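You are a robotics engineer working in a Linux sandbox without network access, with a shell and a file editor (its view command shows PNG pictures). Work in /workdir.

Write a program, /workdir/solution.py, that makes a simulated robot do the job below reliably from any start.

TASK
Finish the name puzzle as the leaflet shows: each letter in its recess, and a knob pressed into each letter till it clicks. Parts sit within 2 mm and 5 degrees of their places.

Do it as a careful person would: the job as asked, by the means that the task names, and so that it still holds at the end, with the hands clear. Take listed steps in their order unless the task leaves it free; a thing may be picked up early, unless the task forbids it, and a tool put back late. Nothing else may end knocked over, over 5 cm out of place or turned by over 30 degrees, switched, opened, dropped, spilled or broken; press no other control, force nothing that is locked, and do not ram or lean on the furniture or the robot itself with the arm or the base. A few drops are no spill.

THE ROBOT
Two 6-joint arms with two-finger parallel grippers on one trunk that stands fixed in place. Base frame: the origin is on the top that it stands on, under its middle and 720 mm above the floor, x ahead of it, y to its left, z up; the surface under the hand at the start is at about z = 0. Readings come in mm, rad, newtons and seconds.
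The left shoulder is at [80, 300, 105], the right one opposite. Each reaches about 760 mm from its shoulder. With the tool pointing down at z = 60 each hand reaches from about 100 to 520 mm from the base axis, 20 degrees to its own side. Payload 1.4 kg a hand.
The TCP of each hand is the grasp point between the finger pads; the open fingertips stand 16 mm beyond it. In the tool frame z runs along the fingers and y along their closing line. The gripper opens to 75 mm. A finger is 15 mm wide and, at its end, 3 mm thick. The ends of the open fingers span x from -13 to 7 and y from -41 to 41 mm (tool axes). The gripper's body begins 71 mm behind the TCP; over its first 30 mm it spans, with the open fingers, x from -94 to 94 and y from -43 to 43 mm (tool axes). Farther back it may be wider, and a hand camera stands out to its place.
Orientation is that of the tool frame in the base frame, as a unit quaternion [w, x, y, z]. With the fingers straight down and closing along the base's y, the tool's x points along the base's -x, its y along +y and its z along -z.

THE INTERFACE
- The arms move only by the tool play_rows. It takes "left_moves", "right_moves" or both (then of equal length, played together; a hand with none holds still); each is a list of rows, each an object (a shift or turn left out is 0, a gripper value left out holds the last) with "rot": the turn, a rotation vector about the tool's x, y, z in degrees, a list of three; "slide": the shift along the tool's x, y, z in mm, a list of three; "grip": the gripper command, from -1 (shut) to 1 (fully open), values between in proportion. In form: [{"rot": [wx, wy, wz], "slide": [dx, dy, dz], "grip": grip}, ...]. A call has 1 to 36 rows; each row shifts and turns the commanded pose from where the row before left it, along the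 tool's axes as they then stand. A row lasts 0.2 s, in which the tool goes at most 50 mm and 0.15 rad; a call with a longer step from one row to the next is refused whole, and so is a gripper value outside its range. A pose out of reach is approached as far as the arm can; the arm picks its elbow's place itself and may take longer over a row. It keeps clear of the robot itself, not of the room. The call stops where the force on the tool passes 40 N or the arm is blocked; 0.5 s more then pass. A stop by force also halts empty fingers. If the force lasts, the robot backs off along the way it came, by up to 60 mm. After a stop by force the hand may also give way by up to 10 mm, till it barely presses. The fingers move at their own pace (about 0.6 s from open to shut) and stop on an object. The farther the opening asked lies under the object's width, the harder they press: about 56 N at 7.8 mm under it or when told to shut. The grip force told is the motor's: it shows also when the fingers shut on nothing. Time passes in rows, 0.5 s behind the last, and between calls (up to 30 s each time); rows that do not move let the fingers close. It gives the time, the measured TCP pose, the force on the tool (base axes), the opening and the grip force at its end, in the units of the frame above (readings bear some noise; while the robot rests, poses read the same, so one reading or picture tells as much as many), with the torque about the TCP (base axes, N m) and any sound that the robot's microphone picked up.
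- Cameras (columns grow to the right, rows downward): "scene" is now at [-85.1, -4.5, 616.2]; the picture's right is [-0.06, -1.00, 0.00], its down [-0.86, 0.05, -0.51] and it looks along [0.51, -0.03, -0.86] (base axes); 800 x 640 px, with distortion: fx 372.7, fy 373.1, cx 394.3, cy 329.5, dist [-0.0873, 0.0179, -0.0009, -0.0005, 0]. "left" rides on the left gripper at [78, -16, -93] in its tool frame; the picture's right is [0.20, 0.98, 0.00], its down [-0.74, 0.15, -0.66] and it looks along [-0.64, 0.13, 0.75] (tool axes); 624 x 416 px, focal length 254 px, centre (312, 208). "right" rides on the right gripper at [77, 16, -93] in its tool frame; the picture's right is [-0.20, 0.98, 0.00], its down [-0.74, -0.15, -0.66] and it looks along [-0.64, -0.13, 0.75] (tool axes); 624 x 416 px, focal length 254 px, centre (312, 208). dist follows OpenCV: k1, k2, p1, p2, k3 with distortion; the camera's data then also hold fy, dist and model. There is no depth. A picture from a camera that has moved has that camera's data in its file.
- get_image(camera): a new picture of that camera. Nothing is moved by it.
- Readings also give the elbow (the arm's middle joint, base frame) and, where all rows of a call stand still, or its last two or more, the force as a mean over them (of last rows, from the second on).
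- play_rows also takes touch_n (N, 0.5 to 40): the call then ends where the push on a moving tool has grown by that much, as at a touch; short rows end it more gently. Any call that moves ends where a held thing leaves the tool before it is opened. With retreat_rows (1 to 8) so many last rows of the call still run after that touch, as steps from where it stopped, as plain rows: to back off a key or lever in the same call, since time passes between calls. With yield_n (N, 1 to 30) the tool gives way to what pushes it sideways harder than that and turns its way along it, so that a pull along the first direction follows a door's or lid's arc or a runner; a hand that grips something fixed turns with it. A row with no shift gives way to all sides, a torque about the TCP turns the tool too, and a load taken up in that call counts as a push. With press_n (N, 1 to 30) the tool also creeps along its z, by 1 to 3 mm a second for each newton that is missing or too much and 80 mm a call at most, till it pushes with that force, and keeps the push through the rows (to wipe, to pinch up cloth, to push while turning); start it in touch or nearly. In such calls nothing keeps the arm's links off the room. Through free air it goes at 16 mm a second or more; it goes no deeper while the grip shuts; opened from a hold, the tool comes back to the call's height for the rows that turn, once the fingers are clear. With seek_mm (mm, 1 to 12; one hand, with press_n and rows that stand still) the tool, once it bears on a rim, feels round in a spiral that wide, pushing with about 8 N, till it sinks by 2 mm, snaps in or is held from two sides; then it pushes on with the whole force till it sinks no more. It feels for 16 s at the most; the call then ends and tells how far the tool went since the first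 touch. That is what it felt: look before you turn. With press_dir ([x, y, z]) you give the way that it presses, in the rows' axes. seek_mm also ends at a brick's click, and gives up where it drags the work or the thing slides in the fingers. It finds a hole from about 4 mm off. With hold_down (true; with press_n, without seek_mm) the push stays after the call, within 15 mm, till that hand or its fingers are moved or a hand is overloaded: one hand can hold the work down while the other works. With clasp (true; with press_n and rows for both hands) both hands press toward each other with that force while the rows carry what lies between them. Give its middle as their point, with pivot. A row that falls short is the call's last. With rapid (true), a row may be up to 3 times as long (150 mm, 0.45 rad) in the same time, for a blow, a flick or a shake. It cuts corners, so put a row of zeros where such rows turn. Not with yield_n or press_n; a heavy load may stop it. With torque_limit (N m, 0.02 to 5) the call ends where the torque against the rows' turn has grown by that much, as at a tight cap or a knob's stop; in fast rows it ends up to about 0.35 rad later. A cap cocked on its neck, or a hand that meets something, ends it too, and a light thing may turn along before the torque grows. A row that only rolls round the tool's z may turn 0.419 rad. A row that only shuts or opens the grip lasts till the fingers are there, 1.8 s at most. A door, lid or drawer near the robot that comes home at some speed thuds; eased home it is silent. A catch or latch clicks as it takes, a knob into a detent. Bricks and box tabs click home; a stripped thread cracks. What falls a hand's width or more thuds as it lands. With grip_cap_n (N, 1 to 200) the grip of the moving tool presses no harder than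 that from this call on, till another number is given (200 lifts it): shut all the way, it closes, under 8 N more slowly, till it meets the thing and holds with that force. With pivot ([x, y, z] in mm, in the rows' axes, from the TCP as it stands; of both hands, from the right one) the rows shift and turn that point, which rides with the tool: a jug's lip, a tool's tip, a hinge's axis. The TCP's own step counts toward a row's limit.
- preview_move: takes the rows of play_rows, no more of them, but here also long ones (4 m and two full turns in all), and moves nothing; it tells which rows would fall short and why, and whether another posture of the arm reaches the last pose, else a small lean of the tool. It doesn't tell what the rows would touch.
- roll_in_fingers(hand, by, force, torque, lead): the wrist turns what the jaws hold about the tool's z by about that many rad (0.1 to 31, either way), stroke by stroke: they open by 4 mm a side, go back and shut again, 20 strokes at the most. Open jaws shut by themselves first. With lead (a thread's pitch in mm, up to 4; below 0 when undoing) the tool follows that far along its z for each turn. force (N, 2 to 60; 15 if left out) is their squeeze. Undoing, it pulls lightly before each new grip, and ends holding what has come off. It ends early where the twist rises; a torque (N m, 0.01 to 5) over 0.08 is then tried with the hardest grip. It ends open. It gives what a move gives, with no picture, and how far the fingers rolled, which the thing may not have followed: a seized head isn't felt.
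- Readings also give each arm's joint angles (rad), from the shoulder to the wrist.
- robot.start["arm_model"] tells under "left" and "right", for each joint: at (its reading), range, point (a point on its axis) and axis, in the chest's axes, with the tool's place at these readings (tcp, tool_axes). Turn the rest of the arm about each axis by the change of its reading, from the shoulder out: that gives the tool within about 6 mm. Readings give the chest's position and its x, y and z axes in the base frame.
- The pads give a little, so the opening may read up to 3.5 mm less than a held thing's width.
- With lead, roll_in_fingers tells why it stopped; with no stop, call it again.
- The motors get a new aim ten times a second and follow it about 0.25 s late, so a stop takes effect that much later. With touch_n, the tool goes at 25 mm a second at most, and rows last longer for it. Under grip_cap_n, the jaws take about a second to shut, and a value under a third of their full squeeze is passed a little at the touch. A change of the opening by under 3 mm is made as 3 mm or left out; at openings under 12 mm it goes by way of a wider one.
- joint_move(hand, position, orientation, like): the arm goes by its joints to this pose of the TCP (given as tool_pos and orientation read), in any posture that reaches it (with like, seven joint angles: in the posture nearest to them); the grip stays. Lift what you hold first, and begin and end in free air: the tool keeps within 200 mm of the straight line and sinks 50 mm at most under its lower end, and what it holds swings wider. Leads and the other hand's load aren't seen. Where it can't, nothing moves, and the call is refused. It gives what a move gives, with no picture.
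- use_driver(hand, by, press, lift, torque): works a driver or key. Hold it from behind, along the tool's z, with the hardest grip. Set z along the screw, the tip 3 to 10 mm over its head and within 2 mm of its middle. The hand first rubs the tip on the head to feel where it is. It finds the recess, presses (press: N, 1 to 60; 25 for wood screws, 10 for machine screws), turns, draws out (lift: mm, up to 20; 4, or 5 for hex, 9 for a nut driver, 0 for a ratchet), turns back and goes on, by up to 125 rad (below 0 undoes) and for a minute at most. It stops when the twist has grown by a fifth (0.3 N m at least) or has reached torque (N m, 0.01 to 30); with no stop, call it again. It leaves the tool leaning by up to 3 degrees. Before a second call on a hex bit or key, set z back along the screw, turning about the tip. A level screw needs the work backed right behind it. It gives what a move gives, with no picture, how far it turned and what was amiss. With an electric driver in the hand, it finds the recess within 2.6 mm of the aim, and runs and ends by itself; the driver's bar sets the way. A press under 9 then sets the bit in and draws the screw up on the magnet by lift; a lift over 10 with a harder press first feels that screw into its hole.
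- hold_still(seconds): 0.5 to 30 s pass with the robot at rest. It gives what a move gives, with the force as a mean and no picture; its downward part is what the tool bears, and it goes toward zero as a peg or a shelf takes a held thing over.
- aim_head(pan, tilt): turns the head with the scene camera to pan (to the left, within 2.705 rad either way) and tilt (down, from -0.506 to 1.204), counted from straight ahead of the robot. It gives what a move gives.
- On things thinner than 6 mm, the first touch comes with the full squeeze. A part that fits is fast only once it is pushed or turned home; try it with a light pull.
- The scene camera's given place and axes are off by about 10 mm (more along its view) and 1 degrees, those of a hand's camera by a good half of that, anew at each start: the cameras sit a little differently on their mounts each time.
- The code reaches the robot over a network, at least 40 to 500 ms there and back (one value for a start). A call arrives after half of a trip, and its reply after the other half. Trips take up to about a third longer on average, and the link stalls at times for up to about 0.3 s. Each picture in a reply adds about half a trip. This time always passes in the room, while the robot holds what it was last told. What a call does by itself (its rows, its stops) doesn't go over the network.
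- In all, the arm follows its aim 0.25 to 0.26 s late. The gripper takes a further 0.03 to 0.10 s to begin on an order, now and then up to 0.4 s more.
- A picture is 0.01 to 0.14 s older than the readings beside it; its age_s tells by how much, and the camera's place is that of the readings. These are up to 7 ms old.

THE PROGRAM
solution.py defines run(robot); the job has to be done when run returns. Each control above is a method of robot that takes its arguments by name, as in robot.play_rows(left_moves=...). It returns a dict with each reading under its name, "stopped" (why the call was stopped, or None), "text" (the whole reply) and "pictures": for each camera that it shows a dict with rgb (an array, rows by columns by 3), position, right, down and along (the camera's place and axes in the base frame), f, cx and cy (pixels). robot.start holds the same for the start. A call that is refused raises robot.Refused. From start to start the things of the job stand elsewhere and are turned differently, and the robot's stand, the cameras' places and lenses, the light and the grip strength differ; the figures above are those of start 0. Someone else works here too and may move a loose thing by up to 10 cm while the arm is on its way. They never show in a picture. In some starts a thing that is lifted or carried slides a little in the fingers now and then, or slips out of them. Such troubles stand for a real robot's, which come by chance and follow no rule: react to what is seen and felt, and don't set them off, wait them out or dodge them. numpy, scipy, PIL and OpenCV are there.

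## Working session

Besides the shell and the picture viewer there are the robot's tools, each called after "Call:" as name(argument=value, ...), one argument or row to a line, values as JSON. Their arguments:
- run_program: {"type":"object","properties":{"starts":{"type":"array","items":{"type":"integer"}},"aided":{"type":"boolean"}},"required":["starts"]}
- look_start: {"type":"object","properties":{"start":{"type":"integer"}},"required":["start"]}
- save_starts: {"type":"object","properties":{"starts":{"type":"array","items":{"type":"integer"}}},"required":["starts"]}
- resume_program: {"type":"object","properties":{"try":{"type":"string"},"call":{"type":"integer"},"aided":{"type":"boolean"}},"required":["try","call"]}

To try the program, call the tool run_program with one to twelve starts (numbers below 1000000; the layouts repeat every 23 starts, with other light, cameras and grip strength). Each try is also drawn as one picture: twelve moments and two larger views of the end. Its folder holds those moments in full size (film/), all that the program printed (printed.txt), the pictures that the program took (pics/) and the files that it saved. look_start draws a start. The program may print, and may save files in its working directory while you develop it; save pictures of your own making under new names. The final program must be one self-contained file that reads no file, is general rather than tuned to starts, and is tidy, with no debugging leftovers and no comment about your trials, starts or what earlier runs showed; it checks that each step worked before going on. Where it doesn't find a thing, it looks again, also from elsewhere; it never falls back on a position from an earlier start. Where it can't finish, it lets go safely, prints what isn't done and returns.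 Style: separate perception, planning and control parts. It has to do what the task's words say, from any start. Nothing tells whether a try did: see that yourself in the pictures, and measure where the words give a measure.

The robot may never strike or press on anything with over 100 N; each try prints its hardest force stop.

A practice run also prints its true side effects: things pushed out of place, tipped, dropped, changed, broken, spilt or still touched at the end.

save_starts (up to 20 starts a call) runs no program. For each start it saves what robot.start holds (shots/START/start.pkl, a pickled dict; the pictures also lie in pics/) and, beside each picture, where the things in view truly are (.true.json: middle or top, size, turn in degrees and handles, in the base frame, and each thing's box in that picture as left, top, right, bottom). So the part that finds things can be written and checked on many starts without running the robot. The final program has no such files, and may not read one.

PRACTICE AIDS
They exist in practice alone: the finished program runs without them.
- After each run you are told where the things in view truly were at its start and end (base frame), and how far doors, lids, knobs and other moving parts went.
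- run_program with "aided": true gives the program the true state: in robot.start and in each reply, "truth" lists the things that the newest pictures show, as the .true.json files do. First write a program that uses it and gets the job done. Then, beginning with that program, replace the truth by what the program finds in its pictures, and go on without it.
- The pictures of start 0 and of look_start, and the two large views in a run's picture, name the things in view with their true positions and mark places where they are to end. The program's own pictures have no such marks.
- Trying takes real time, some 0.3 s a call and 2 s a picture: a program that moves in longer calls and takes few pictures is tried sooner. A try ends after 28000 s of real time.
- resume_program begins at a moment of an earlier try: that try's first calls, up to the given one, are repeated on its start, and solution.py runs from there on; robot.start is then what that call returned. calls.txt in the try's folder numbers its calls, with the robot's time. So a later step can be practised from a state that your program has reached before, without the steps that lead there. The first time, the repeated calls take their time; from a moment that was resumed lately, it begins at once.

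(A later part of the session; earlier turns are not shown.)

```bash
cd /workdir; cat dev/src/70_control.py; cat dev/src/95_dev.py; cat dev/tr.sh dev/ov.py dev/ed.py
```

```text
# ======================================================================================
# Control
# ======================================================================================

FIRM_GRIP, LIGHT_GRIP = 50.0, 4.0
HARDEST_PUSH = 34.0


class Setback(Exception):
    """A step did not go as planned; what is known has to be checked before another try."""


TROUBLES = (Setback, ValueError, cv2.error)  # a fit or a plan may also break down on a poor view


def require(condition, trouble):
    if not condition:
        raise Setback(trouble)


class Arm:
    """One arm with its hand camera.  Its poses are the true ones, by the calibration."""
    # How far each joint comes to rest behind its command, and its stiffness in N mm per rad.
    FRICTION_LAG = np.array([4.0, 11.0, 10.0, 9.0, 8.0, 7.0]) * 1e-3
    STIFFNESS = np.array([80.0, 80.0, 80.0, 15.0, 12.0, 12.0]) * 1e3

    def __init__(self, robot, hand):
        self.robot, self.hand, self.chain = robot, hand, Chain(hand)
        self.snaps = 0
        self.note(robot.start)
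        self.direction = np.zeros(6)
        self.lose_command()
        picture = robot.start["pictures"][hand]
        self.stated_mount = invert(tool_pose(hand, self.readings)) @ stated_pose(picture)
        self.camera_on_tool = self.stated_mount
        self.lens = Lens(picture)
        self.lens.hide_hand(self.stated_mount, FULL_OPENING, 20)
        self.part = self.held = None  # what the fingers hold, and its pose in the tool's frame

    # ---- state

    def note(self, reply):
        angles, side = reply[self.hand + "_joint angles"], SIDE[self.hand]
        self.readings = np.array([-side * angles[0], angles[1], angles[3], angles[4], side * (angles[5] - np.pi / 2), side * angles[6]])
        pose = tool_pose(self.hand, self.readings)
        pose[:3, 3] = reply[self.hand + "_tool_pos"]
        self.refine_readings(pose)
        self.opening = reply[self.hand + "_gripper_width"]
        self.force = np.linalg.norm(reply[self.hand + "_contact_force"])
        self.snaps += any(sound in str(reply.get("heard")) for sound in ("snap", "click"))
        self.reply = reply  #DEV
        if reply.get("heard"): trace("HEARD", reply["heard"])  #DEV

    def refine_readings(self, pose):
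        """Poses are read more finely than joint angles."""
        joints = solve_joints(self.hand, pose)
        if np.all(np.abs(joints - self.readings) < 0.1):
            self.readings = joints

    @property
    def trend(self):
        return np.tanh((self.command - self.readings) / 0.004)

    @property
    def joints(self):
        return self.readings + self.chain.error(self.readings, self.trend)

    @property
    def tool(self):
        return self.chain.tool(self.joints)

    @property
    def load(self):
        """Balls that cover what the fingers hold, in the tool's frame."""
        return NO_LOAD if self.part is None else np.c_[carry(self.held, self.part.balls[:, :3]), self.part.balls[:, 3]]

    def picture(self):
        picture = self.robot.get_image(camera=self.hand)["pictures"][self.hand]
        self.refine_readings(stated_pose(picture) @ invert(self.stated_mount))
        return picture

    def look(self, margin=3):
        """A new view, in which the hand is marked as hidden with a margin in pixels."""
        picture = self.picture()
        view = View(picture, self.tool @ self.camera_on_tool)
        view.hide_hand(self.camera_on_tool, self.opening, margin)
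        trace_view(self, picture, view)  #DEV
        return view

    # ---- commands

    def play(self, rows, **options):
        """Play rows, all of which have to come through."""
        try:
            reply = self.robot.play_rows(**{self.hand + "_moves": rows}, **options)
        except self.robot.Refused as refusal:
            raise Setback(f"a move was refused: {refusal}") from None
        self.note(reply)
        if reply["stopped"] or any("out of reach" in key for key in reply):
            trace("STOPPED", reply["text"][:900])  #DEV
            self.lose_command()
            raise Setback(f"the {self.hand} arm was stopped: {reply['stopped'] or 'out of reach'}")

    def send(self, commands):
        """Give the joints commands, one a row."""
        poses = tool_pose(self.hand, np.vstack([self.command, commands]))
        rows = [{"slide": step[:3].tolist(), "rot": (step[3:] / DEG).tolist()} for step in untwist(invert(poses[:-1]) @ poses[1:])]
        for first in range(0, len(rows), 36):
            self.play(rows[first:first + 36])
            self.command = commands[min(first + 36, len(rows)) - 1]
        trace_play(self, len(rows))  #DEV

    def lose_command(self):
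        self.command, self.command_known = self.readings, False
        self.droop = np.zeros(6)

    def regain_command(self):
        """After a stop the commanded pose is only roughly known; set it anew where the hand is."""
        if not self.command_known:
            pose = tool_pose(self.hand, self.readings)
            x, y, z, w = Rotation.from_matrix(pose[:3, :3]).as_quat().tolist()
            self.command = self.readings
            try:
                self.note(self.robot.joint_move(hand=self.hand, position=place(pose).tolist(), orientation=[w, x, y, z]))
                self.command_known = True
            except self.robot.Refused:  # the rough command has to do till the hand is in free air
                trace("REFUSED joint_move")  #DEV
                pass

    def grip(self, opening, force=200.0):
        """Open to a width, or shut with a force."""
        if opening < 1 or abs(opening - self.opening) > 1.5:
            self.play([{"grip": float(np.clip(2 * opening / FULL_OPENING - 1, -1, 1))}, {}, {}], grip_cap_n=force)

    def let_go(self, gap):
        """Open the fingers by a gap on each side."""
        self.part = self.held = None
        self.grip(self.opening + 2 + 2 * gap)

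    # ---- quick moves, good to some mm

    def move(self, path):
        """Take the true joints along a path, one posture a row.

        The commands lead each joint by its friction and by the droop that the last move showed.
        """
        self.regain_command()
        commands, reached = [], self.joints
        for joints in path:
            moving = np.abs(joints - reached) > 0.0005
            self.direction = np.where(moving, np.sign(joints - reached), self.direction)
            reached = np.where(moving, joints, reached)
            lead = self.droop + self.FRICTION_LAG * self.direction
            commands.append(reached - self.chain.error(reached - self.chain.offset, np.tanh(lead / 0.004)) + lead)
        self.send(commands + commands[-1:])
        self.droop = np.clip(self.command - self.readings - self.FRICTION_LAG * self.direction, -0.03, 0.03)

    def travel(self, waypoints):
        """Go through true joint angles, easing into and out of each."""
        path = []
        for start, end in zip(waypoints, waypoints[1:]):
            poses = tool_pose(self.hand, np.linspace(start, end, 21))
            steps = untwist(invert(poses[:-1]) @ poses[1:])
            count = int(20 * max(length(steps[:, :3]).max() / 26, length(steps[:, 3:]).max() / 0.085)) + 2
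            shares = np.linspace(0, 1, count + 1)[1:]
            path += [start + (end - start) * (share - 0.4 * np.sin(2 * np.pi * share) / (2 * np.pi)) for share in shares]
        self.droop = np.zeros(6)
        self.move(path)

    def slide(self, goal, step=10.0):
        """Take the tool straight to a pose, so many mm a row."""
        way = untwist(invert(self.tool) @ goal)
        count = int(max(length(way[:3]) / step, length(way[3:]) / 0.06)) + 1
        path = self.chain.joints_for(between(self.tool, goal, np.linspace(0, 1, count + 1)[1:]))
        require(joint_room(path).min() > -0.06, f"a pose is beyond the {self.hand} arm's reach")
        self.move(np.clip(path, JOINT_LOW + 0.01, JOINT_HIGH - 0.01))

    def rise(self, height):
        self.slide(raised(self.tool, height))

    # ---- fine moves, led by the readings

    def miss(self, goal, point):
        """How far a point of the tool is from where a goal pose has it, in the base's axes."""
        return carry(goal, point) - carry(self.tool, point)

    def steer(self, aim, point, onward):
        """One step of a slow loop that draws the tool to an aim, and moves it on to the next one."""
        frame = shift(point)
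        miss = untwist(invert(self.tool @ frame) @ aim @ frame)
        step = frame @ twist(np.r_[np.clip(0.7 * miss[:3], -2.5, 2.5), np.clip(0.5 * miss[3:], -0.01, 0.01)]) @ invert(frame)
        command = solve_joints(self.hand, tool_pose(self.hand, self.command) @ step @ invert(aim) @ onward)
        require(joint_room(command) > -0.02, f"a pose is beyond the {self.hand} arm's reach")
        self.send(joint_line(self.command, command, 0.05)[1:])

    def guide(self, path, point):
        """Take the tool closely along a path of poses."""
        for aim, onward in zip(path, path[1:]):
            self.steer(aim, point, onward)
            trace("      guide", self.miss(onward, point), D(invert(self.tool) @ onward)[3:])  #DEV

    def lower(self, goal, point, tolerance, step, clear=0.0):
        """Come down on a pose till something is in the way, and tell the height that is left.

        Near the height at which the way is no longer clear, the tool goes slowly, and only while in line.
        The push that tells of a touch is taken off again.
        """
        lead, unloaded = -5.0, self.command  # at first the joints may have to turn back through their friction
        for _ in range(int(-self.miss(goal, point)[2] / step) + 26):
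            miss = self.miss(goal, point)
            height, off = -miss[2], length(miss[:2]) / (tolerance + max(-miss[2] - clear - 4, 0) / 5)
            trace("      lower", lead, miss, untwist(invert(self.tool) @ goal)[3:] / DEG)  #DEV
            if height < 0.8 and (off < 1 or clear > 0):
                break
            if lead > 9:
                self.send(joint_line(self.command, unloaded, 0.02)[1:])
                break
            drop = np.clip(max(abs(height - clear), lead) / 2, 0.8, step) * np.clip(2 - off, 0, 1) * (height > 0.8)
            self.steer(raised(goal, height), point, raised(goal, height - drop))
            sunk = height + self.miss(goal, point)[2]
            lead, unloaded = (0.0, self.command) if sunk > max(0.6 * drop, 0.5) else (lead + drop - sunk, unloaded)
        return -self.miss(goal, point)[2]

    def press(self, point, travel):
        """Press down at a point of the tool ever harder, till a snap is heard or the point has gone some way.

        Each joint is led by what its share of the force bends it.  The force is taken off again.
        """
        command, start, snaps = self.command, self.tool, self.snaps
        for _ in range(20):
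            gone = length(self.miss(start, point))
            if self.snaps > snaps or gone > travel or self.force > HARDEST_PUSH:
                break
            force = np.clip((HARDEST_PUSH - self.force) / 4, 1.5, 4.0)
            lead = -force * self.chain.jacobian(self.joints, point)[:, 2] / self.STIFFNESS
            self.send(joint_line(self.command, self.command + lead, 0.01)[1:])
            trace("      press", self.miss(start, point), self.force)  #DEV
        self.send(joint_line(self.command, command, 0.02)[1:])
        return gone


class Body:
    """Both arms and the head, moving about a work place."""

    def __init__(self, robot):
        self.robot = robot
        self.arms = [Arm(robot, hand) for hand in HANDS]
        self.workplace = None

    def obstacles(self, *without):
        """All that is on the table, but for some parts and what the hands hold."""
        return Obstacles(self.workplace, [*without, *(arm.part for arm in self.arms)])

    def nearest_arms(self, point):
        """The arms, the one that works best at a point first."""
        return sorted(self.arms, key=lambda arm: abs(length(arm_foot(arm.hand) - point) - 260))

    def travel(self, arm, joints, margin):
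        require(joint_room(joints) > 0, f"a pose is beyond the {arm.hand} arm's reach")
        obstacles = self.obstacles()
        waypoints = plan_path(arm.joints, joints, lambda path: obstacles.room_of_all(arm.chain, path, arm.opening, arm.load), margin)
        require(waypoints, f"the {arm.hand} arm has no free path")
        arm.travel(waypoints)

    def park(self, arm):
        if joint_distance(arm.joints, parking_joints(arm.hand)) > 0.15:
            self.travel(arm, parking_joints(arm.hand), 20)

    def go(self, arm, joints, margin=14.0):
        """Take an arm somewhere, with the other one out of its way."""
        for other in self.arms:
            if other is not arm:
                self.park(other)
        self.travel(arm, joints, margin)

    def hover(self, arm, tool, height):
        self.go(arm, arm.chain.joints_for(raised(tool, height)))

    def overview(self, pan):
        """The scene camera's view of the table in a direction."""
        self.robot.aim_head(pan=float(pan), tilt=1.02)
        picture = self.robot.get_image(camera="scene")["pictures"]["scene"]
        view = View(picture, stated_pose(picture))
        trace_view(None, picture, view)  #DEV
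        return view


import pickle, time, zlib, traceback  #DEV
np.set_printoptions(precision=2, suppress=True, linewidth=200)  #DEV
LOG = []  #DEV
PLAYS = []  #DEV
NOTES = []  #DEV
def trace(*a): NOTES.append(f"[{len(LOG)}] " + " ".join(f"{x:.2f}" if isinstance(x, float) else str(x) for x in a)); open("trace.txt", "a").write(NOTES[-1] + "\n")  #DEV
def trace_view(arm, picture, view): LOG.append(dict(hand=arm and arm.hand, picture=picture, pose=view.pose, opening=arm and arm.opening, mount=arm and arm.camera_on_tool, tool=arm and arm.tool, time=arm and arm.reply["time_s"]))  #DEV
def trace_save(**k): pickle.dump(dict(views=LOG, plays=PLAYS, **k), open("log.pkl", "wb"))  #DEV
def trace_play(a, n): PLAYS.append(dict(hand=a.hand, n=n, cmd=a.command, q=a.readings, tool=a.tool, f=a.reply[a.hand + "_contact_force"], t=a.reply[a.hand + "_wrist_torque"], time=a.reply["time_s"], note=len(NOTES)))  #DEV
def D(p): return untwist(p) * [1, 1, 1, 57.3, 57.3, 57.3]  #DEV
class Counted:  #DEV
    def __init__(s, robot, n=0): s.r, s.n, s.start, s.Refused = robot, n, robot.start, robot.Refused  #DEV
    def __getattr__(s, k):  #DEV
        def call(**a):  #DEV
            s.n += 1  #DEV
            return getattr(s.r, k)(**a)  #DEV
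        return call  #DEV
def _module():  #DEV
    import sys, types  #DEV
    for n in (__name__, "<run_path>"): m = sys.modules.setdefault(n, types.ModuleType(n)); m.__dict__.update(globals())  #DEV
def checkpoint(job):  #DEV
    _module(); r = job.body.robot; p = pickle.Pickler(open(f"ck{r.n}.pkl", "wb")); p.persistent_id = lambda o: "robot" if o is r else None; p.dump(job); trace("checkpoint", r.n)  #DEV
def restore(robot, path):  #DEV
    _module(); r = Counted(robot, int(path.split("ck")[-1][:-4])); u = pickle.Unpickler(open(path, "rb")); u.persistent_load = lambda _: r; return u.load()  #DEV
#!/bin/bash
# tr.sh rundir [from] [to] : short trace
awk -v a=${2:-0} -v b=${3:-9999} '/^\[[0-9]+\]/{k=substr($1,2)+0; if(k>=a&&k<=b)print}' /workdir/runs/$1/trace.txt | grep -v "      lower\|      guide\|      press\|   base \|checkpoint\|       held\|       seat\|       again" | sed 's/  */ /g' | cut -c1-150
import sys; sys.path.insert(0,'/workdir/dev')
from lib import *
import lib
lib.trace=lambda *a:None
from PIL import Image, ImageDraw
from h1 import sheet
def load(r):
    import glob
    return pickle.load(open(glob.glob(f'/workdir/runs/{r}*/log.pkl')[0],'rb'))
def mkview(l,m=3):
    v=View(l['picture'],l['pose'])
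    if l['hand']: v.hide_hand(l['mount'],l['opening'],m)
    return v
LAST={}
_fp=lib.fit_pose
def fp(view,pose,measure,reaches,prior,expected=None):
    f=_fp(view,pose,measure,reaches,prior,expected); LAST['e']=measure(f.pose,2); LAST['pose']=f.pose; return f
lib.fit_pose=fp
def draw(v,centre,h=70,S=3.4,text='',img=None,edges=True):
    c=np.round(v.pixels(centre)).astype(int)
    im=Image.fromarray(np.uint8(v.rgb if img is None else np.dstack([img*255]*3))).crop((c[0]-h,c[1]-h,c[0]+h,c[1]+h)).resize((int(2*h*S),)*2,Image.BICUBIC); d=ImageDraw.Draw(im)
    if edges:
        e=LAST['e']; px=v.pixels(carry(LAST['pose'],e.points))
        for (x,y),f,o in zip((px-c+h+0.5)*S,e.found,e.offsets): d.ellipse((x-1.5,y-1.5,x+1.5,y+1.5),fill=(0,255,255) if not f else (0,255,0) if abs(o)<0.9 else (255,0,255))
    d.text((3,3),text,fill=(255,255,255),stroke_width=1,stroke_fill=(0,0,0))
    return im
def sub(p, pairs):
    p='/workdir/dev/src/'+p; s=open(p).read()
    for a,b in pairs:
        if isinstance(a,tuple):
            i=s.index(a[0]); j=s.index(a[1],i) if a[1] else len(s); s=s[:i]+b+s[j:]
        else:
            assert s.count(a)==1,(p,a,s.count(a)); s=s.replace(a,b)
    open(p,'w').write(s)
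```

```bash
cd /workdir; sed -n 1,330p dev/src/80_job.py
```

```text
# ======================================================================================
# The job: looking about
# ======================================================================================


class Scout:
    """Moves the cameras about, and keeps what is known of the work place up to date."""

    def __init__(self, body):
        self.body = body
        self.knobs_on_base = False  # whether a knob may have come to lie on the base
        self.eyes = []  # where the cameras have looked from

    @property
    def workplace(self):
        return self.body.workplace

    def get_bearings(self):
        """Find the base, calibrate both arms on it, and look for the parts."""
        for arm in self.body.arms:
            arm.travel([arm.joints, parking_joints(arm.hand)])
        overview, rough = self.find_base()
        self.body.workplace = Workplace(rough)
        calibration = Calibration([arm.chain for arm in self.body.arms], rough)
        for arm in self.body.nearest_arms(place(rough)):
            self.calibrate(arm, calibration)
        overview.move_to(scene_correction(overview, self.workplace.base, rough) @ overview.pose)
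        self.note_letters(overview, place(rough), 540)
        for arm in self.body.arms:
            self.body.park(arm)
            self.workplace.clutter += find_clutter(arm.look(), self.workplace)
        trace("clutter", [(outline.min(0), outline.max(0)) for outline in self.workplace.clutter])  #DEV
        self.search(place(self.body.arms[0].tool), 60)

    def find_base(self):
        """A wide view with the base near its middle, and the base's rough pose."""
        aims = [0.1, -0.3, 0.5, 0.3, -0.1]
        for _ in range(len(aims)):
            pan = aims.pop(0)
            overview = self.body.overview(pan)
            base = find_base_roughly(overview)
            if base is not None:
                aims.insert(0, np.arctan2(base[1, 3], base[0, 3] + 100))
                if abs(aims[0] - pan) < 0.2:
                    return overview, base
        raise Setback("the puzzle's base is not to be seen")

    def calibrate(self, arm, calibration):
        """Look at the base from several postures, to learn the camera's mount and the joints' errors."""
        shots, sightings = [], []
        for _ in range(3):
            for joints in calibration_views(arm, self.body.obstacles(), 7):
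                try:
                    self.body.go(arm, joints, margin=28)
                    shots.append((arm.picture(), arm.readings, arm.trend, arm.tool))
                except Setback as setback:
                    print(f"A view is left out: {setback}.")
            mount = find_mount([shot[0] for shot in shots], arm.stated_mount, arm.opening) if shots else None
            sightings = [] if mount is None else [self.sight_base(arm, mount, *shot) for shot in shots]
            sightings = [sighting for sighting in sightings if sighting]
            if len(sightings) >= 5:
                break
        require(len(sightings) >= 2, f"the {arm.hand} arm could not be calibrated")
        arm.camera_on_tool = mount
        arm.lens.hide_hand(mount, FULL_OPENING, 6)
        for sighting in sightings:
            calibration.add(arm.chain, *sighting)
        calibration.solve()
        self.workplace.base = calibration.base
        trace("calibrated", arm.hand, len(sightings), place(self.workplace.base), heading(self.workplace.base) / DEG, np.std(calibration.residuals(calibration.scaled)[75:]))  #DEV

    def sight_base(self, arm, mount, picture, readings, trend, tool):
        """What a picture of the base tells the calibration; or None."""
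        view = View(picture, tool @ mount)
        view.hide_hand(mount, arm.opening)
        fit = find_base(view, self.workplace.base)
        trace("   base", fit.support, fit.count, D(invert(self.workplace.base) @ fit.pose))  #DEV
        if fit.support < 0.7 or fit.count < 50:
            return None
        tool_on_base = invert(fit.pose) @ tool
        return readings, trend, tool_on_base, trust_moved(fit.information, tool_on_base)

    def note_letters(self, view, near, radius):
        for letter in self.workplace.letters.values():
            fit = None if letter.seated else find_letter(view, letter.name, self.workplace, near, radius)
            if fit and (fit.support * fit.count > letter.clarity or fit.support > 0.8 and length(place(fit.pose) - letter.middle) > 25):
                letter.pose, letter.clarity = fit.pose, fit.support * fit.count
                trace("   letter", letter.name, place(fit.pose), heading(fit.pose) / DEG, fit.pose[2, :2] / DEG, fit.support, fit.count)  #DEV

    def note_knobs(self, view, near, radius):
        for knob in find_knobs(view, self.workplace, near, radius, self.knobs_on_base):
            known = [other for other in self.workplace.knobs if length(other.middle - knob.middle) < 18]
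            if all(knob.clarity > other.clarity for other in known):
                self.workplace.knobs = [other for other in self.workplace.knobs if other not in known] + [knob]
            trace("   knob", knob.clarity, knob.middle, knob.pose[:3, 2], len(known)); LOG[-1].setdefault("knobs", []).append(knob.pose)  #DEV

    def look(self, arm):
        view = arm.look()
        view.hide_knobs(self.workplace)
        self.eyes.append(view.eye)
        return view

    def look_from(self, arm, joints):
        arm.grip(FULL_OPENING)
        self.body.go(arm, joints, margin=20)
        return self.look(arm)

    def search(self, near, margin):
        """Look over the board and a margin round it, from a place on, till all the parts are known."""
        if self.workplace.is_all_known():
            return
        views = survey_views(self.body.arms, survey_cells(self.workplace, margin), self.body.obstacles())
        arm = None
        while views and not self.workplace.is_all_known():
            nearest = np.argmin([length(middle - near) + 250 * (other is not arm) for other, _, middle in views])
            arm, joints, near = views.pop(nearest)
            try:
                view = self.look_from(arm, joints)
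            except Setback as setback:
                print(f"A view is left out: {setback}.")
                continue
            self.note_letters(view, at_height(view.eye, 0), 270)
            self.note_knobs(view, at_height(view.eye, 0), 270)
        trace("searched", len(views), [letter.name for letter in self.workplace.letters.values() if letter.pose is not None], [(round(float(k.clarity), 2), k.middle.round()) for k in self.workplace.knobs])  #DEV

    def look_at(self, part):
        viewpoint = close_view(self.body.nearest_arms(part.middle), part, self.body.obstacles(), self.eyes[-2:])
        if viewpoint is None:
            self.workplace.forget(part)
            raise Setback(f"no camera gets near the {part.name}")
        return self.look_from(*viewpoint)

    def inspect_letter(self, letter):
        """Find out from near by where a letter is now, and whether that is its recess."""
        if letter.pose is None:
            self.search(place(self.workplace.base), 140)
            require(letter.pose is not None, f"the {letter.name} is not to be found")
        before = replace(letter)
        at_recess = length(before.middle - place(seat_pose(self.workplace.base, letter.name))) < 15
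        for attempt in range(2):
            view = self.look_at(before if letter.pose is None else letter)
            if at_recess and self.confirm_seat(view, letter):
                return
            self.workplace.forget(letter)
            self.note_letters(view, before.middle, 150)
            self.note_knobs(view, before.middle, 90)
            if letter.pose is not None and (attempt or not at_recess and length(letter.middle - before.middle) < 40):
                return
        self.search(before.middle, 60)
        raise Setback(f"the {letter.name} is no longer where it was")

    def confirm_seat(self, view, letter):
        letter.seated = seat_misfit(view, letter.name, self.workplace) < 3.0
        if letter.seated:
            letter.pose = seat_pose(self.workplace.base, letter.name)
        return letter.seated

    def inspect_knob(self, knob):
        """The knob as it is now seen from near by."""
        for _ in range(2):
            view = self.look_at(knob)
            self.workplace.forget(knob)
            self.note_knobs(view, knob.middle, 150)
            found = [other for other in self.workplace.knobs if length(other.middle - knob.middle) < 30]
            if found:
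                return min(found, key=lambda other: length(other.middle - knob.middle))
            if self.workplace.is_all_known():
                break
        self.search(knob.middle, 60)
        raise Setback("a knob is no longer where it was")

    def review(self):
        """Look over the seated letters once more; those that aren't seen in place count as loose again."""
        doubtful = [letter for letter in self.workplace.letters.values() if letter.seated]
        while doubtful:
            view = self.look_at(doubtful[0])
            self.confirm_seat(view, doubtful[0])
            doubtful = [letter for letter in doubtful[1:] if seat_misfit(view, letter.name, self.workplace) > 2]


# ======================================================================================
# The job: handling the parts
# ======================================================================================


class Job:
    """Works through the leaflet's steps; each is checked, and begun anew after a setback."""
    TRIES = 10

    def __init__(self, robot):
        self.body = Body(robot)
        self.scout = Scout(self.body)
        self.tries = Counter()
        self.setbacks = 0

    @property
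    def workplace(self):
        return self.body.workplace

    def run(self):
        try:
            self.scout.get_bearings()
            checkpoint(self)  #DEV
            self.work()
            self.scout.review()
            self.work()
        except TROUBLES as trouble:
            print(f"The work can't go on: {trouble}.")
            trace("TROUBLE", traceback.format_exc())  #DEV
        finally:
            self.stand_back()

    def work(self):
        while steps := self.open_steps():
            self.try_step(*steps[0])
            checkpoint(self)  #DEV

    def open_steps(self):
        """The steps that can still be tried, in the leaflet's order."""
        letters = self.workplace.letters.values()
        steps = [(self.do_letter, letter) for letter in letters if not letter.seated]
        steps += [(self.press_knob if letter.has_knob else self.do_knob, letter)
                  for letter in letters if letter.seated and not letter.clicked]
        return [step for step in steps if self.tries[step[0].__name__, step[1].name] < self.TRIES]

    def try_step(self, step, letter):
        self.tries[step.__name__, letter.name] += 1
        trace("=====", step.__name__, letter.name, max(arm.reply["time_s"] for arm in self.body.arms))  #DEV
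        try:
            step(letter)
            self.setbacks = 0
        except TROUBLES as trouble:
            print(f"Setback at the {letter.name}: {trouble}.")
            trace("SETBACK", trouble if isinstance(trouble, Setback) else traceback.format_exc())  #DEV
            self.setbacks += 1
            self.free_hands()

    def free_hands(self):
        """After a setback: lay down what a hand still holds, and get the fingers clear."""
        for arm in self.body.arms:
            try:
                if arm.part is not None:
                    arm.grip(0, FIRM_GRIP)
                if arm.part is not None and arm.opening > 6:
                    arm.rise(np.clip(75 - arm.tool[2, 3], 0, LOW_HOVER))
                    self.lay_down(arm, plan_laying(arm, self.body.obstacles()))
            except Setback as setback:
                print(f"Setback while laying a part down: {setback}.")
            try:
                if arm.part is not None:
                    self.note_fall(arm)
                    arm.let_go(5)
                if arm.tool[2, 3] < 65:
                    arm.rise(LOW_HOVER)
            except Setback as setback:
                print(f"Setback while freeing the {arm.hand} hand: {setback}.")

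    def note_fall(self, arm):
        """A part that has left the fingers is taken to lie under them, till it is seen again."""
        part = arm.part
        part.pose, part.clarity = arm.tool @ arm.held, min(part.clarity, 0.6)
        part.pose = raised(part.pose, self.workplace.floor(part.middle) + HEAD_RADIUS - part.middle[2])
        self.scout.knobs_on_base |= part.name == "knob" and self.workplace.floor(part.middle, 25) > BOARD_TOP

    def stand_back(self):
        """Take the hands clear, and tell what is not done."""
        if self.workplace is None:
            print("Not done: the whole puzzle.")
            return
        self.free_hands()
        for arm in self.body.arms:
            try:
                self.body.park(arm)
            except Setback as setback:
                print(f"The {arm.hand} arm stays where it is: {setback}.")
        letters = self.workplace.letters.values()
        undone = [f"the {letter.name} is not in its recess" for letter in letters if not letter.seated]
        undone += [f"no knob has clicked into the {letter.name}" for letter in letters if not letter.clicked]
        print(f"Not done: {'; '.join(undone)}." if undone else "The puzzle is finished.")

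    # ---- what is done with letters and knobs alike

    def choose(self, moves):
        """The best move; after setbacks, chance has a say, so that other ways get tried."""
        return min(moves, key=lambda move: move.cost + RANDOM.uniform(0, 1.5 * self.setbacks))

    def shut_on(self, arm, part, width):
        """Shut the fingers on a part that lies between them."""
        arm.grip(0, FIRM_GRIP)
        trace("   grip", arm.opening, width)  #DEV
        if not -5 < arm.opening - width < 4:
            arm.let_go(6)
            raise Setback(f"the fingers did not get hold of the {part.name}")
        arm.part, arm.held = part, invert(arm.tool) @ part.pose

    def check_hold(self, arm):
        """See how a part sits in the fingers now; the view is given back for further use."""
        require(arm.opening > 6, f"the {arm.part.name} has slipped out")
        if isinstance(arm.part, Knob):
            view = arm.look(margin=1)
            held = find_held_knob(view, arm.tool, arm.held)
        else:
            view = arm.look()
            held = find_held_letter(view, arm.part.name, arm.tool, arm.held)
        require(held is not None, f"the {arm.part.name} is not seen well in the fingers")
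        arm.held, arm.part.pose = held, arm.tool @ held
        if arm.part.name == "knob": trace("   held knob", place(held), swing_of(held) / DEG, held[1, 2] / DEG, arm.opening); LOG[-1]["knobs"] = [arm.part.pose]  #DEV
        else: LOG[-1]["letter"] = (arm.part.name, arm.part.pose)  #DEV
        view.hide_part(arm.part)
        view.hide_knobs(self.workplace)
        return view

    def aim(self, arm, goal, find_mouth, rim):
        """The tool pose that has the held part's foot in the mouth of a hole, as a new view shows both.

        A view tells badly how far off the foot is.  The tool's pose at a touch on the hole's rim tells that.
        """
        view = self.check_hold(arm)
        mouth, foot = find_mouth(view), carry(arm.held, arm.part.foot)
        if isinstance(arm.part, Letter):
            goal = mouth @ invert(arm.held)
            require(self.body.obstacles().room_of_arm(arm.chain, arm.chain.joints_for(goal), arm.opening) > 3,
                    f"the {arm.part.name} has slid too far in the fingers")
        else:
            require((goal @ arm.held)[2, 2] < -np.cos(9 * DEG), "the knob has swung in the fingers")
        seen = carry(arm.tool, foot)
        if rim is not None:
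            seen = view.on_plane(view.pixels(seen), mouth[2, 3] + seen[2] - carry(rim, foot)[2])
        trace("   aim", seen - place(mouth), "depth", seen[2] - carry(arm.tool, foot)[2])  #DEV
        return shift(place(mouth) - carry(goal @ invert(arm.tool), seen)) @ goal
```

```bash
cd /workdir; sed -n 331,560p dev/src/80_job.py; cat dev/n24.py
```

```text
    def work_in(self, arm, goal, find_mouth, depth, lookout, offset=None):
        """Lower the held part from over a hole to some depth in it, with a last look from a small height.

        With an offset, the part first feels for the rim there.  Where it stays on the rim, it is lifted and aimed anew.
        """
        goal, rim, left = self.aim(arm, goal, find_mouth, None), None, 0.0
        for attempt in range(8):
            foot = carry(arm.held, arm.part.foot)
            arm.slide(raised(goal, left + lookout + 4))
            if rim is None and offset is not None:
                left = arm.lower(raised(goal @ shift(offset), -depth), foot, 1.2, 2.5, depth) - depth
            else:
                arm.lower(raised(goal, left + lookout), foot, 1.0, 2.0)
                goal = self.aim(arm, goal, find_mouth, rim)
                scatter = shift([*RANDOM.normal(0, 0.8, 2), 0]) @ turn(Z, RANDOM.normal(0, 0.012)) if attempt > 2 else np.eye(4)
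                spot = shift(carry(goal, foot))
                left = arm.lower(raised(spot @ scatter @ invert(spot) @ goal, -depth), foot, 0.5, 2.0, depth) - depth
                if left < -2.7:
                    trace("   in", left, attempt)  #DEV
                    return
            trace("   left", left)  #DEV
            require(left < 6, f"something lies in the way of the {arm.part.name}")
            if rim is None or left > 0:
                rim = arm.tool
            else:
                left = 0.0
        raise Setback(f"the {arm.part.name} does not go in")

    def lay_down(self, arm, tool):
        """Lay a held part on the board, and let it go there."""
        require(tool is not None, f"there is no free spot for the {arm.part.name}")
        self.body.hover(arm, tool, HOVER)
        arm.slide(raised(tool, 12))
        left = arm.lower(raised(tool, -4), place(arm.held), 2.5, 3.0, 4)
        trace("   laid", left - 4, place(tool))  #DEV
        require(left < 10, f"something lies where the {arm.part.name} was to go")
        arm.part.pose = arm.tool @ arm.held
        arm.let_go(4)
        arm.rise(HOVER)

    def push_aside(self, part, pick_cost):
        """Push a part with the shut fingers to where it can be taken."""
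        plan = plan_push(part, self.body.arms, self.body.obstacles(part), pick_cost)
        require(plan, f"the {part.name} can neither be taken nor pushed")
        arm, start, end = plan
        trace("   push", arm.hand, carry(start, FINGER_END * Z), carry(end, FINGER_END * Z), start[:3, 2])  #DEV
        arm.grip(0, FIRM_GRIP)
        self.body.hover(arm, start, LOW_HOVER)
        require(arm.lower(start, FINGER_END * Z, 2.0, 3.0) < 4, "something is in the way of the fingers")
        way = place(end) - place(start)
        arm.guide([*between(start, end, np.linspace(0, 1, int(length(way) / 4) + 2)), end], FINGER_END * Z)
        part.pose = shift(way - 7 * unit(way)) @ part.pose
        arm.slide(shift(-3 * unit(way)) @ arm.tool)
        arm.rise(LOW_HOVER)

    # ---- letters

    def do_letter(self, letter):
        self.scout.inspect_letter(letter)
        if letter.seated:
            return
        moves = plan_letter(letter, self.body.arms, self.body.obstacles(letter))
        if not moves:
            self.push_aside(letter, letter_pick_cost)
            return
        move = self.choose(moves)
        trace("   move", move.arm.hand, move.final, move.cost, move.grasp.width, move.grasp.gap, np.arcsin(move.grasp.tool[2, 0]) / DEG)  #DEV
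        self.take_letter(move.arm, letter, move.grasp)
        if move.final:
            self.seat_letter(move.arm, letter, move.goal)
        else:
            self.lay_down(move.arm, move.goal @ invert(move.arm.held))

    def take_letter(self, arm, letter, grasp):
        arm.grip(grasp.width + 2 * grasp.gap)
        self.body.hover(arm, letter.pose @ grasp.tool, HOVER)
        fit = fit_letter(arm.look(), letter.name, letter.pose, (8, 5, 3, 2, 2), trust((4, 4, 1.5), (0.02, 0.02, 0.05)))
        trace("   hover", D(invert(letter.pose) @ fit.pose), fit.support, fit.count); LOG[-1]["letter"] = (letter.name, fit.pose)  #DEV
        require(fit.support > 0.5 and fit.count >= 25, f"the {letter.name} is not seen under the hand")
        letter.pose = fit.pose
        goal = letter.pose @ grasp.tool
        arm.slide(raised(goal, 13))
        require(arm.lower(goal, FINGER_END * Z, 1.2, 3.0) < 3.5, "something is in the way of the fingers")
        offset = place(invert(arm.tool) @ goal) * [1, 0, 1]
        self.shut_on(arm, letter, grasp.width)
        arm.held = shift(offset) @ invert(grasp.tool)
        arm.rise(HOVER)
        self.check_hold(arm)

    def seat_letter(self, arm, letter, seat):
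        flip = invert(seat_pose(self.workplace.base, letter.name)) @ seat

        def find_mouth(view):
            return raised(find_seat(view, letter.name, self.workplace, True) @ flip, RECESS_DEPTH)
        self.body.hover(arm, seat @ invert(arm.held), HOVER + 10)
        self.work_in(arm, None, find_mouth, RECESS_DEPTH, 3.0, offset=[1.5, 2.5, 0])
        letter.pose = seat
        arm.let_go(3)
        arm.rise(HOVER)
        require(self.scout.confirm_seat(self.scout.look(arm), letter), f"the {letter.name} is not seen lying in its recess")

    # ---- knobs

    def do_knob(self, letter):
        if not self.workplace.knobs:
            self.scout.knobs_on_base |= self.setbacks > 1
            self.scout.search(letter.middle, 140)
            require(self.workplace.knobs, "no further knob is to be found")
        knob = self.scout.inspect_knob(min(self.workplace.knobs, key=lambda knob: self.trouble_with(knob, letter)))
        moves = plan_knob(knob, letter.mouth, self.body.arms, self.body.obstacles(knob), 8)
        if not moves or (self.setbacks % 3 == 2 and min(move.cost for move in moves) > 6):
            self.push_aside(knob, knob_pick_cost)
            return
        move = self.choose(moves)
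        trace("   move", move.arm.hand, move.final, move.cost, move.grasp.gap, swing_of(invert(move.grasp.tool)) / DEG, (knob.pose @ move.grasp.tool)[2, :2] / DEG, place(invert(move.grasp.tool)))  #DEV
        self.take_knob(move.arm, knob, move.grasp)
        if move.final:
            self.swing_knob(move.arm)
            self.insert_knob(move.arm, letter)
        else:
            self.lay_down(move.arm, plan_laying(move.arm, self.body.obstacles()))

    def trouble_with(self, knob, letter):
        """How awkward a knob is for a letter; those behind the base go first, while no knobs stand in the way."""
        moves = plan_knob(knob, letter.mouth, self.body.arms, self.body.obstacles(knob), 1)
        u, v, _ = carry(invert(self.workplace.base), knob.middle)
        return (min([move.cost for move in moves], default=16) + 60 * max(0.55 - knob.clarity, 0)
                - 12 * (abs(u) < 200 and v > 0) + RANDOM.uniform(0, 2 * self.setbacks))

    def take_knob(self, arm, knob, grasp):
        opening = grasp.width + 2 * grasp.gap
        arm.grip(opening)
        self.body.hover(arm, knob.pose @ grasp.tool, LOW_HOVER + 2.5)
        view = arm.look(margin=1)
        seen = find_knob_again(view, knob.pose)
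        trace("   hover", seen is not None and D(invert(knob.pose) @ seen)); LOG[-1]["knobs"] = [knob.pose if seen is None else seen]  #DEV
        require(seen is not None, "the knob is not seen under the hand")
        knob.pose = seen
        tips = carry(knob.pose @ grasp.tool, fingertips(opening))
        beyond = 5.0 * ((tips[:, 2] - self.workplace.floor(tips, 1.5)).min() < 1.5)
        sight = view.eye - place(knob.pose)
        for again in (True, False):
            left = arm.lower(raised(knob.pose @ grasp.tool, -beyond), FINGER_END * Z, 1.2, 3.0, beyond + 8) - beyond
            trace("   touch", left, beyond)  #DEV
            require(left < 5, "something is in the way of the fingers")
            correction = sight / sight[2] * left * bool(beyond)  # a touch of the floor tells how far off the knob is
            knob.pose = shift(correction) @ knob.pose
            if length(correction[:2]) < 1.5 or not again:
                break
            arm.rise(6)
        self.shut_on(arm, knob, grasp.width)
        arm.held = shift(place(arm.held) * [1, 0, 1]) @ turn(Y, swing_of(arm.held))
        trace("   expected", place(arm.held), swing_of(arm.held) / DEG)  #DEV
        arm.rise(LOW_HOVER + 2.5)
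        self.check_hold(arm)

    def swing_knob(self, arm):
        """Swing the held knob into line with the fingers."""
        for _ in range(5):
            if is_in_line(arm.held):
                return
            _, face, lean = plan_pivot(arm, arm.held, self.body.obstacles())
            require(face is not None, "there is no place to swing the knob")
            trace("   pivot", place(invert(self.workplace.base) @ face), lean / DEG)  #DEV
            back = -face[:3, 0]
            self.body.hover(arm, shift(5 * back) @ pivot_path(face, arm.held, lean, np.zeros(1))[0], 14)
            self.check_hold(arm)
            path = pivot_path(face, arm.held, lean, np.linspace(0, 1, 11))
            run_up = shift(np.outer([5, 2], back)) @ path[0]
            arm.lower(run_up[0], carry(arm.held, KNOB_TIP * Z), 1.5, 4.0)
            arm.grip(0, LIGHT_GRIP)
            arm.guide([*run_up, *path, path[-1], path[-1]], place(arm.held))
            arm.grip(0, FIRM_GRIP)
            arm.held = shift(place(arm.held)) @ turn(Y, GOOD_SWING)
            arm.slide(shift(5 * back) @ arm.tool)
            arm.rise(HOVER)
            self.check_hold(arm)
        require(is_in_line(arm.held), "the knob does not swing into line")

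    def insert_knob(self, arm, letter):
        def find_mouth(view):
            fit = fit_letter(view, letter.name, letter.pose, (6, 4, 3, 2, 2), trust((2, 2, 0.7), (0.005, 0.005, 0.03)))
            trace("   letter", D(invert(letter.pose) @ fit.pose), fit.support, fit.count); LOG[-1]["letter"] = (letter.name, fit.pose)  #DEV
            letter.seated = fit.support > 0.5 and fit.count >= 20
            require(letter.seated, f"the {letter.name} is not seen under the knob")
            return replace(letter, pose=fit.pose).mouth
        cost, goal = plan_insertion(arm, arm.held, letter.mouth, self.body.obstacles())
        require(np.isfinite(cost), "the knob can't be brought to its hole as it is held")
        self.body.hover(arm, goal, HOVER)
        snaps = arm.snaps
        self.work_in(arm, goal, find_mouth, PEG_LENGTH - 3, 12.0)
        if arm.snaps == snaps:
            gone = arm.press(carry(arm.held, Knob.foot), 9)
            require(gone < 9 or arm.snaps > snaps, "the knob gives way in the fingers")
        self.workplace.forget(arm.part)
        letter.has_knob, letter.clicked = True, arm.snaps > snaps
        arm.let_go(6)
        arm.rise(HOVER)

    def press_knob(self, letter):
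        """Press home, with the shut fingers, a knob that was left in its hole without a click."""
        plans = [(*plan_insertion(arm, AT_FINGERTIPS, letter.mouth, self.body.obstacles(letter)), arm) for arm in self.body.arms]
        cost, goal, arm = min(plans, key=lambda plan: plan[0] + RANDOM.uniform(0, 2 * self.setbacks))
        require(np.isfinite(cost), "the knob can't be reached")
        arm.grip(0, FIRM_GRIP)
        self.body.hover(arm, goal, LOW_HOVER)
        snaps = arm.snaps
        letter.has_knob = arm.lower(raised(goal, -6), FINGER_END * Z, 1.0, 2.5, 8) > 2
        self.scout.knobs_on_base |= not letter.has_knob
        require(letter.has_knob, "no knob stands in the hole")
        arm.press(FINGER_END * Z, 7)
        letter.clicked = arm.snaps > snaps
        arm.rise(HOVER)
        require(letter.clicked, "the knob does not click")


def run(robot):
    job = Job(Counted(robot))  #DEV
    try: return job.run()  #DEV
    finally: trace_save(base=job.workplace and job.workplace.base)  #DEV
    Job(robot).run()
from ov import *
import glob,re
def rim_edges(view, names, base, reach):
    eye = carry(invert(base), view.eye)
    sets = [along_sides(grown(OUTLINES[name], RECESS_RIM+0.1) + [RECESS_PLACES[name], 0], 2.0, 3.0) * [[[1]], [[1]], [[-1]]] for name in names]
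    outer = along_sides(grown(BASE_OUTLINE,-0.4), 3.0, 12.0)
    points, along, outward = at_height(np.concatenate([outer,*sets], axis=1), 0)
    steep = ((eye - points) * outward).sum(1) / eye[2]
    far = (np.arange(len(points))<outer.shape[1]) & (steep<0.05)
    points = points - 1.3*Z + 0.5*outward*far[:,None]
    keep = view.sees(carry(base, points)) & (length(points - eye) < 260) & ~(far&(steep>-0.1)) & (steep>-0.9)
    px,nr=view.edge_normals(base,points[keep],along[keep],outward[keep])
    w=np.where(far[keep,None],[1,0,-1],[0.5,0.5,0])
    off,pk=strongest(-(slopes(view.smooth,px,nr,reach)*w[:,None]).sum(2))
    return Edges(points[keep],nr,off,pk>4,np.ones(keep.sum()))
def seat2(view,name,W):
    to_base = invert(seat_pose(np.eye(4), name)); empty=[l.name for l in W.letters.values() if not l.seated]
    def measure(seat,reach):
        e=rim_edges(view,empty,seat@to_base,reach); e.points=carry(to_base,e.points); return e
    return lib.fit_pose(view, seat_pose(W.base,name), measure, (6, 4, 3, 2, 2), trust((1.5, 1.5, 0.7), 0.003))
if __name__=='__main__':
  out=[]
  for f in sorted(glob.glob('/workdir/runs/024*/log.pkl')):
    G=pickle.load(open(f,'rb')); N=re.split(r'\n(?=\[\d+\] )',open(f.replace('log.pkl','trace.txt')).read())
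    done=set(); name=None; rim=None
    for k,line in enumerate(N):
        if '=====' in line: name=line.split()[3] if 'do_letter' in line else None; rim=None; aims=0
        m=re.match(r'\[(\d+)\] +(aim|left|in) ',line)
        if not name or not m: continue
        i=int(m.group(1))
        if m.group(2)=='aim': aims+=1; continue
        l=G['views'][i-1]; pl=[p for p in G['plays'] if p['note']<=k]
        held=invert(l['tool'])@l['letter'][1]
        left=float(line.split()[2])
        if aims>1:
            v=mkview(l); W=Workplace(G['base'])
            for n in done-{name}: W.letters[n].seated=True; W.letters[n].pose=seat_pose(W.base,n)
            v.hide_part(Letter(name,l['letter'][1])); s1=find_seat(v,name,W,True)
            for n in done-{name}: v.hide_part(W.letters[n])
            fit=seat2(v,name,W); s2=fit.pose
            rows=[]
            for s in (s1,s2):
                mouth=raised(s,RECESS_DEPTH); foot=place(l['letter'][1]); seen=v.on_plane(v.pixels(foot),mouth[2,3]+foot[2]-place(rim@held)[2])
                corr=seen-foot
                ka=max(j for j in range(k) if ' aim ' in N[j])
                seq=np.array([shift(corr)@p['tool']@held for p in pl if p['note']>ka]); rel=invert(mouth)@seq
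                if abs(heading(rel[0]))>2: rel=turn(Z,np.pi)@rel
                rows.append((D(rel),corr[2]))
            out.append(dict(run=f[18:25],i=i,name=name,ok=m.group(2)=='in',left=left,old=rows[0],new=rows[1],eye=carry(invert(s2),v.eye),d=D(invert(s1)@s2),sup=fit.support,n=fit.count))
            o=out[-1]; print(o['run'],i,name,o['ok'],left,'new-old',o['d'],round(fit.support,2),fit.count,'depth',round(rows[0][1],2),round(rows[1][1],2))
        if m.group(2)=='left' and (rim is None or left>0): rim=pl[-1]['tool']
        if m.group(2)=='in': done.add(name)
  pickle.dump(out,open('ins.pkl','wb'))
```

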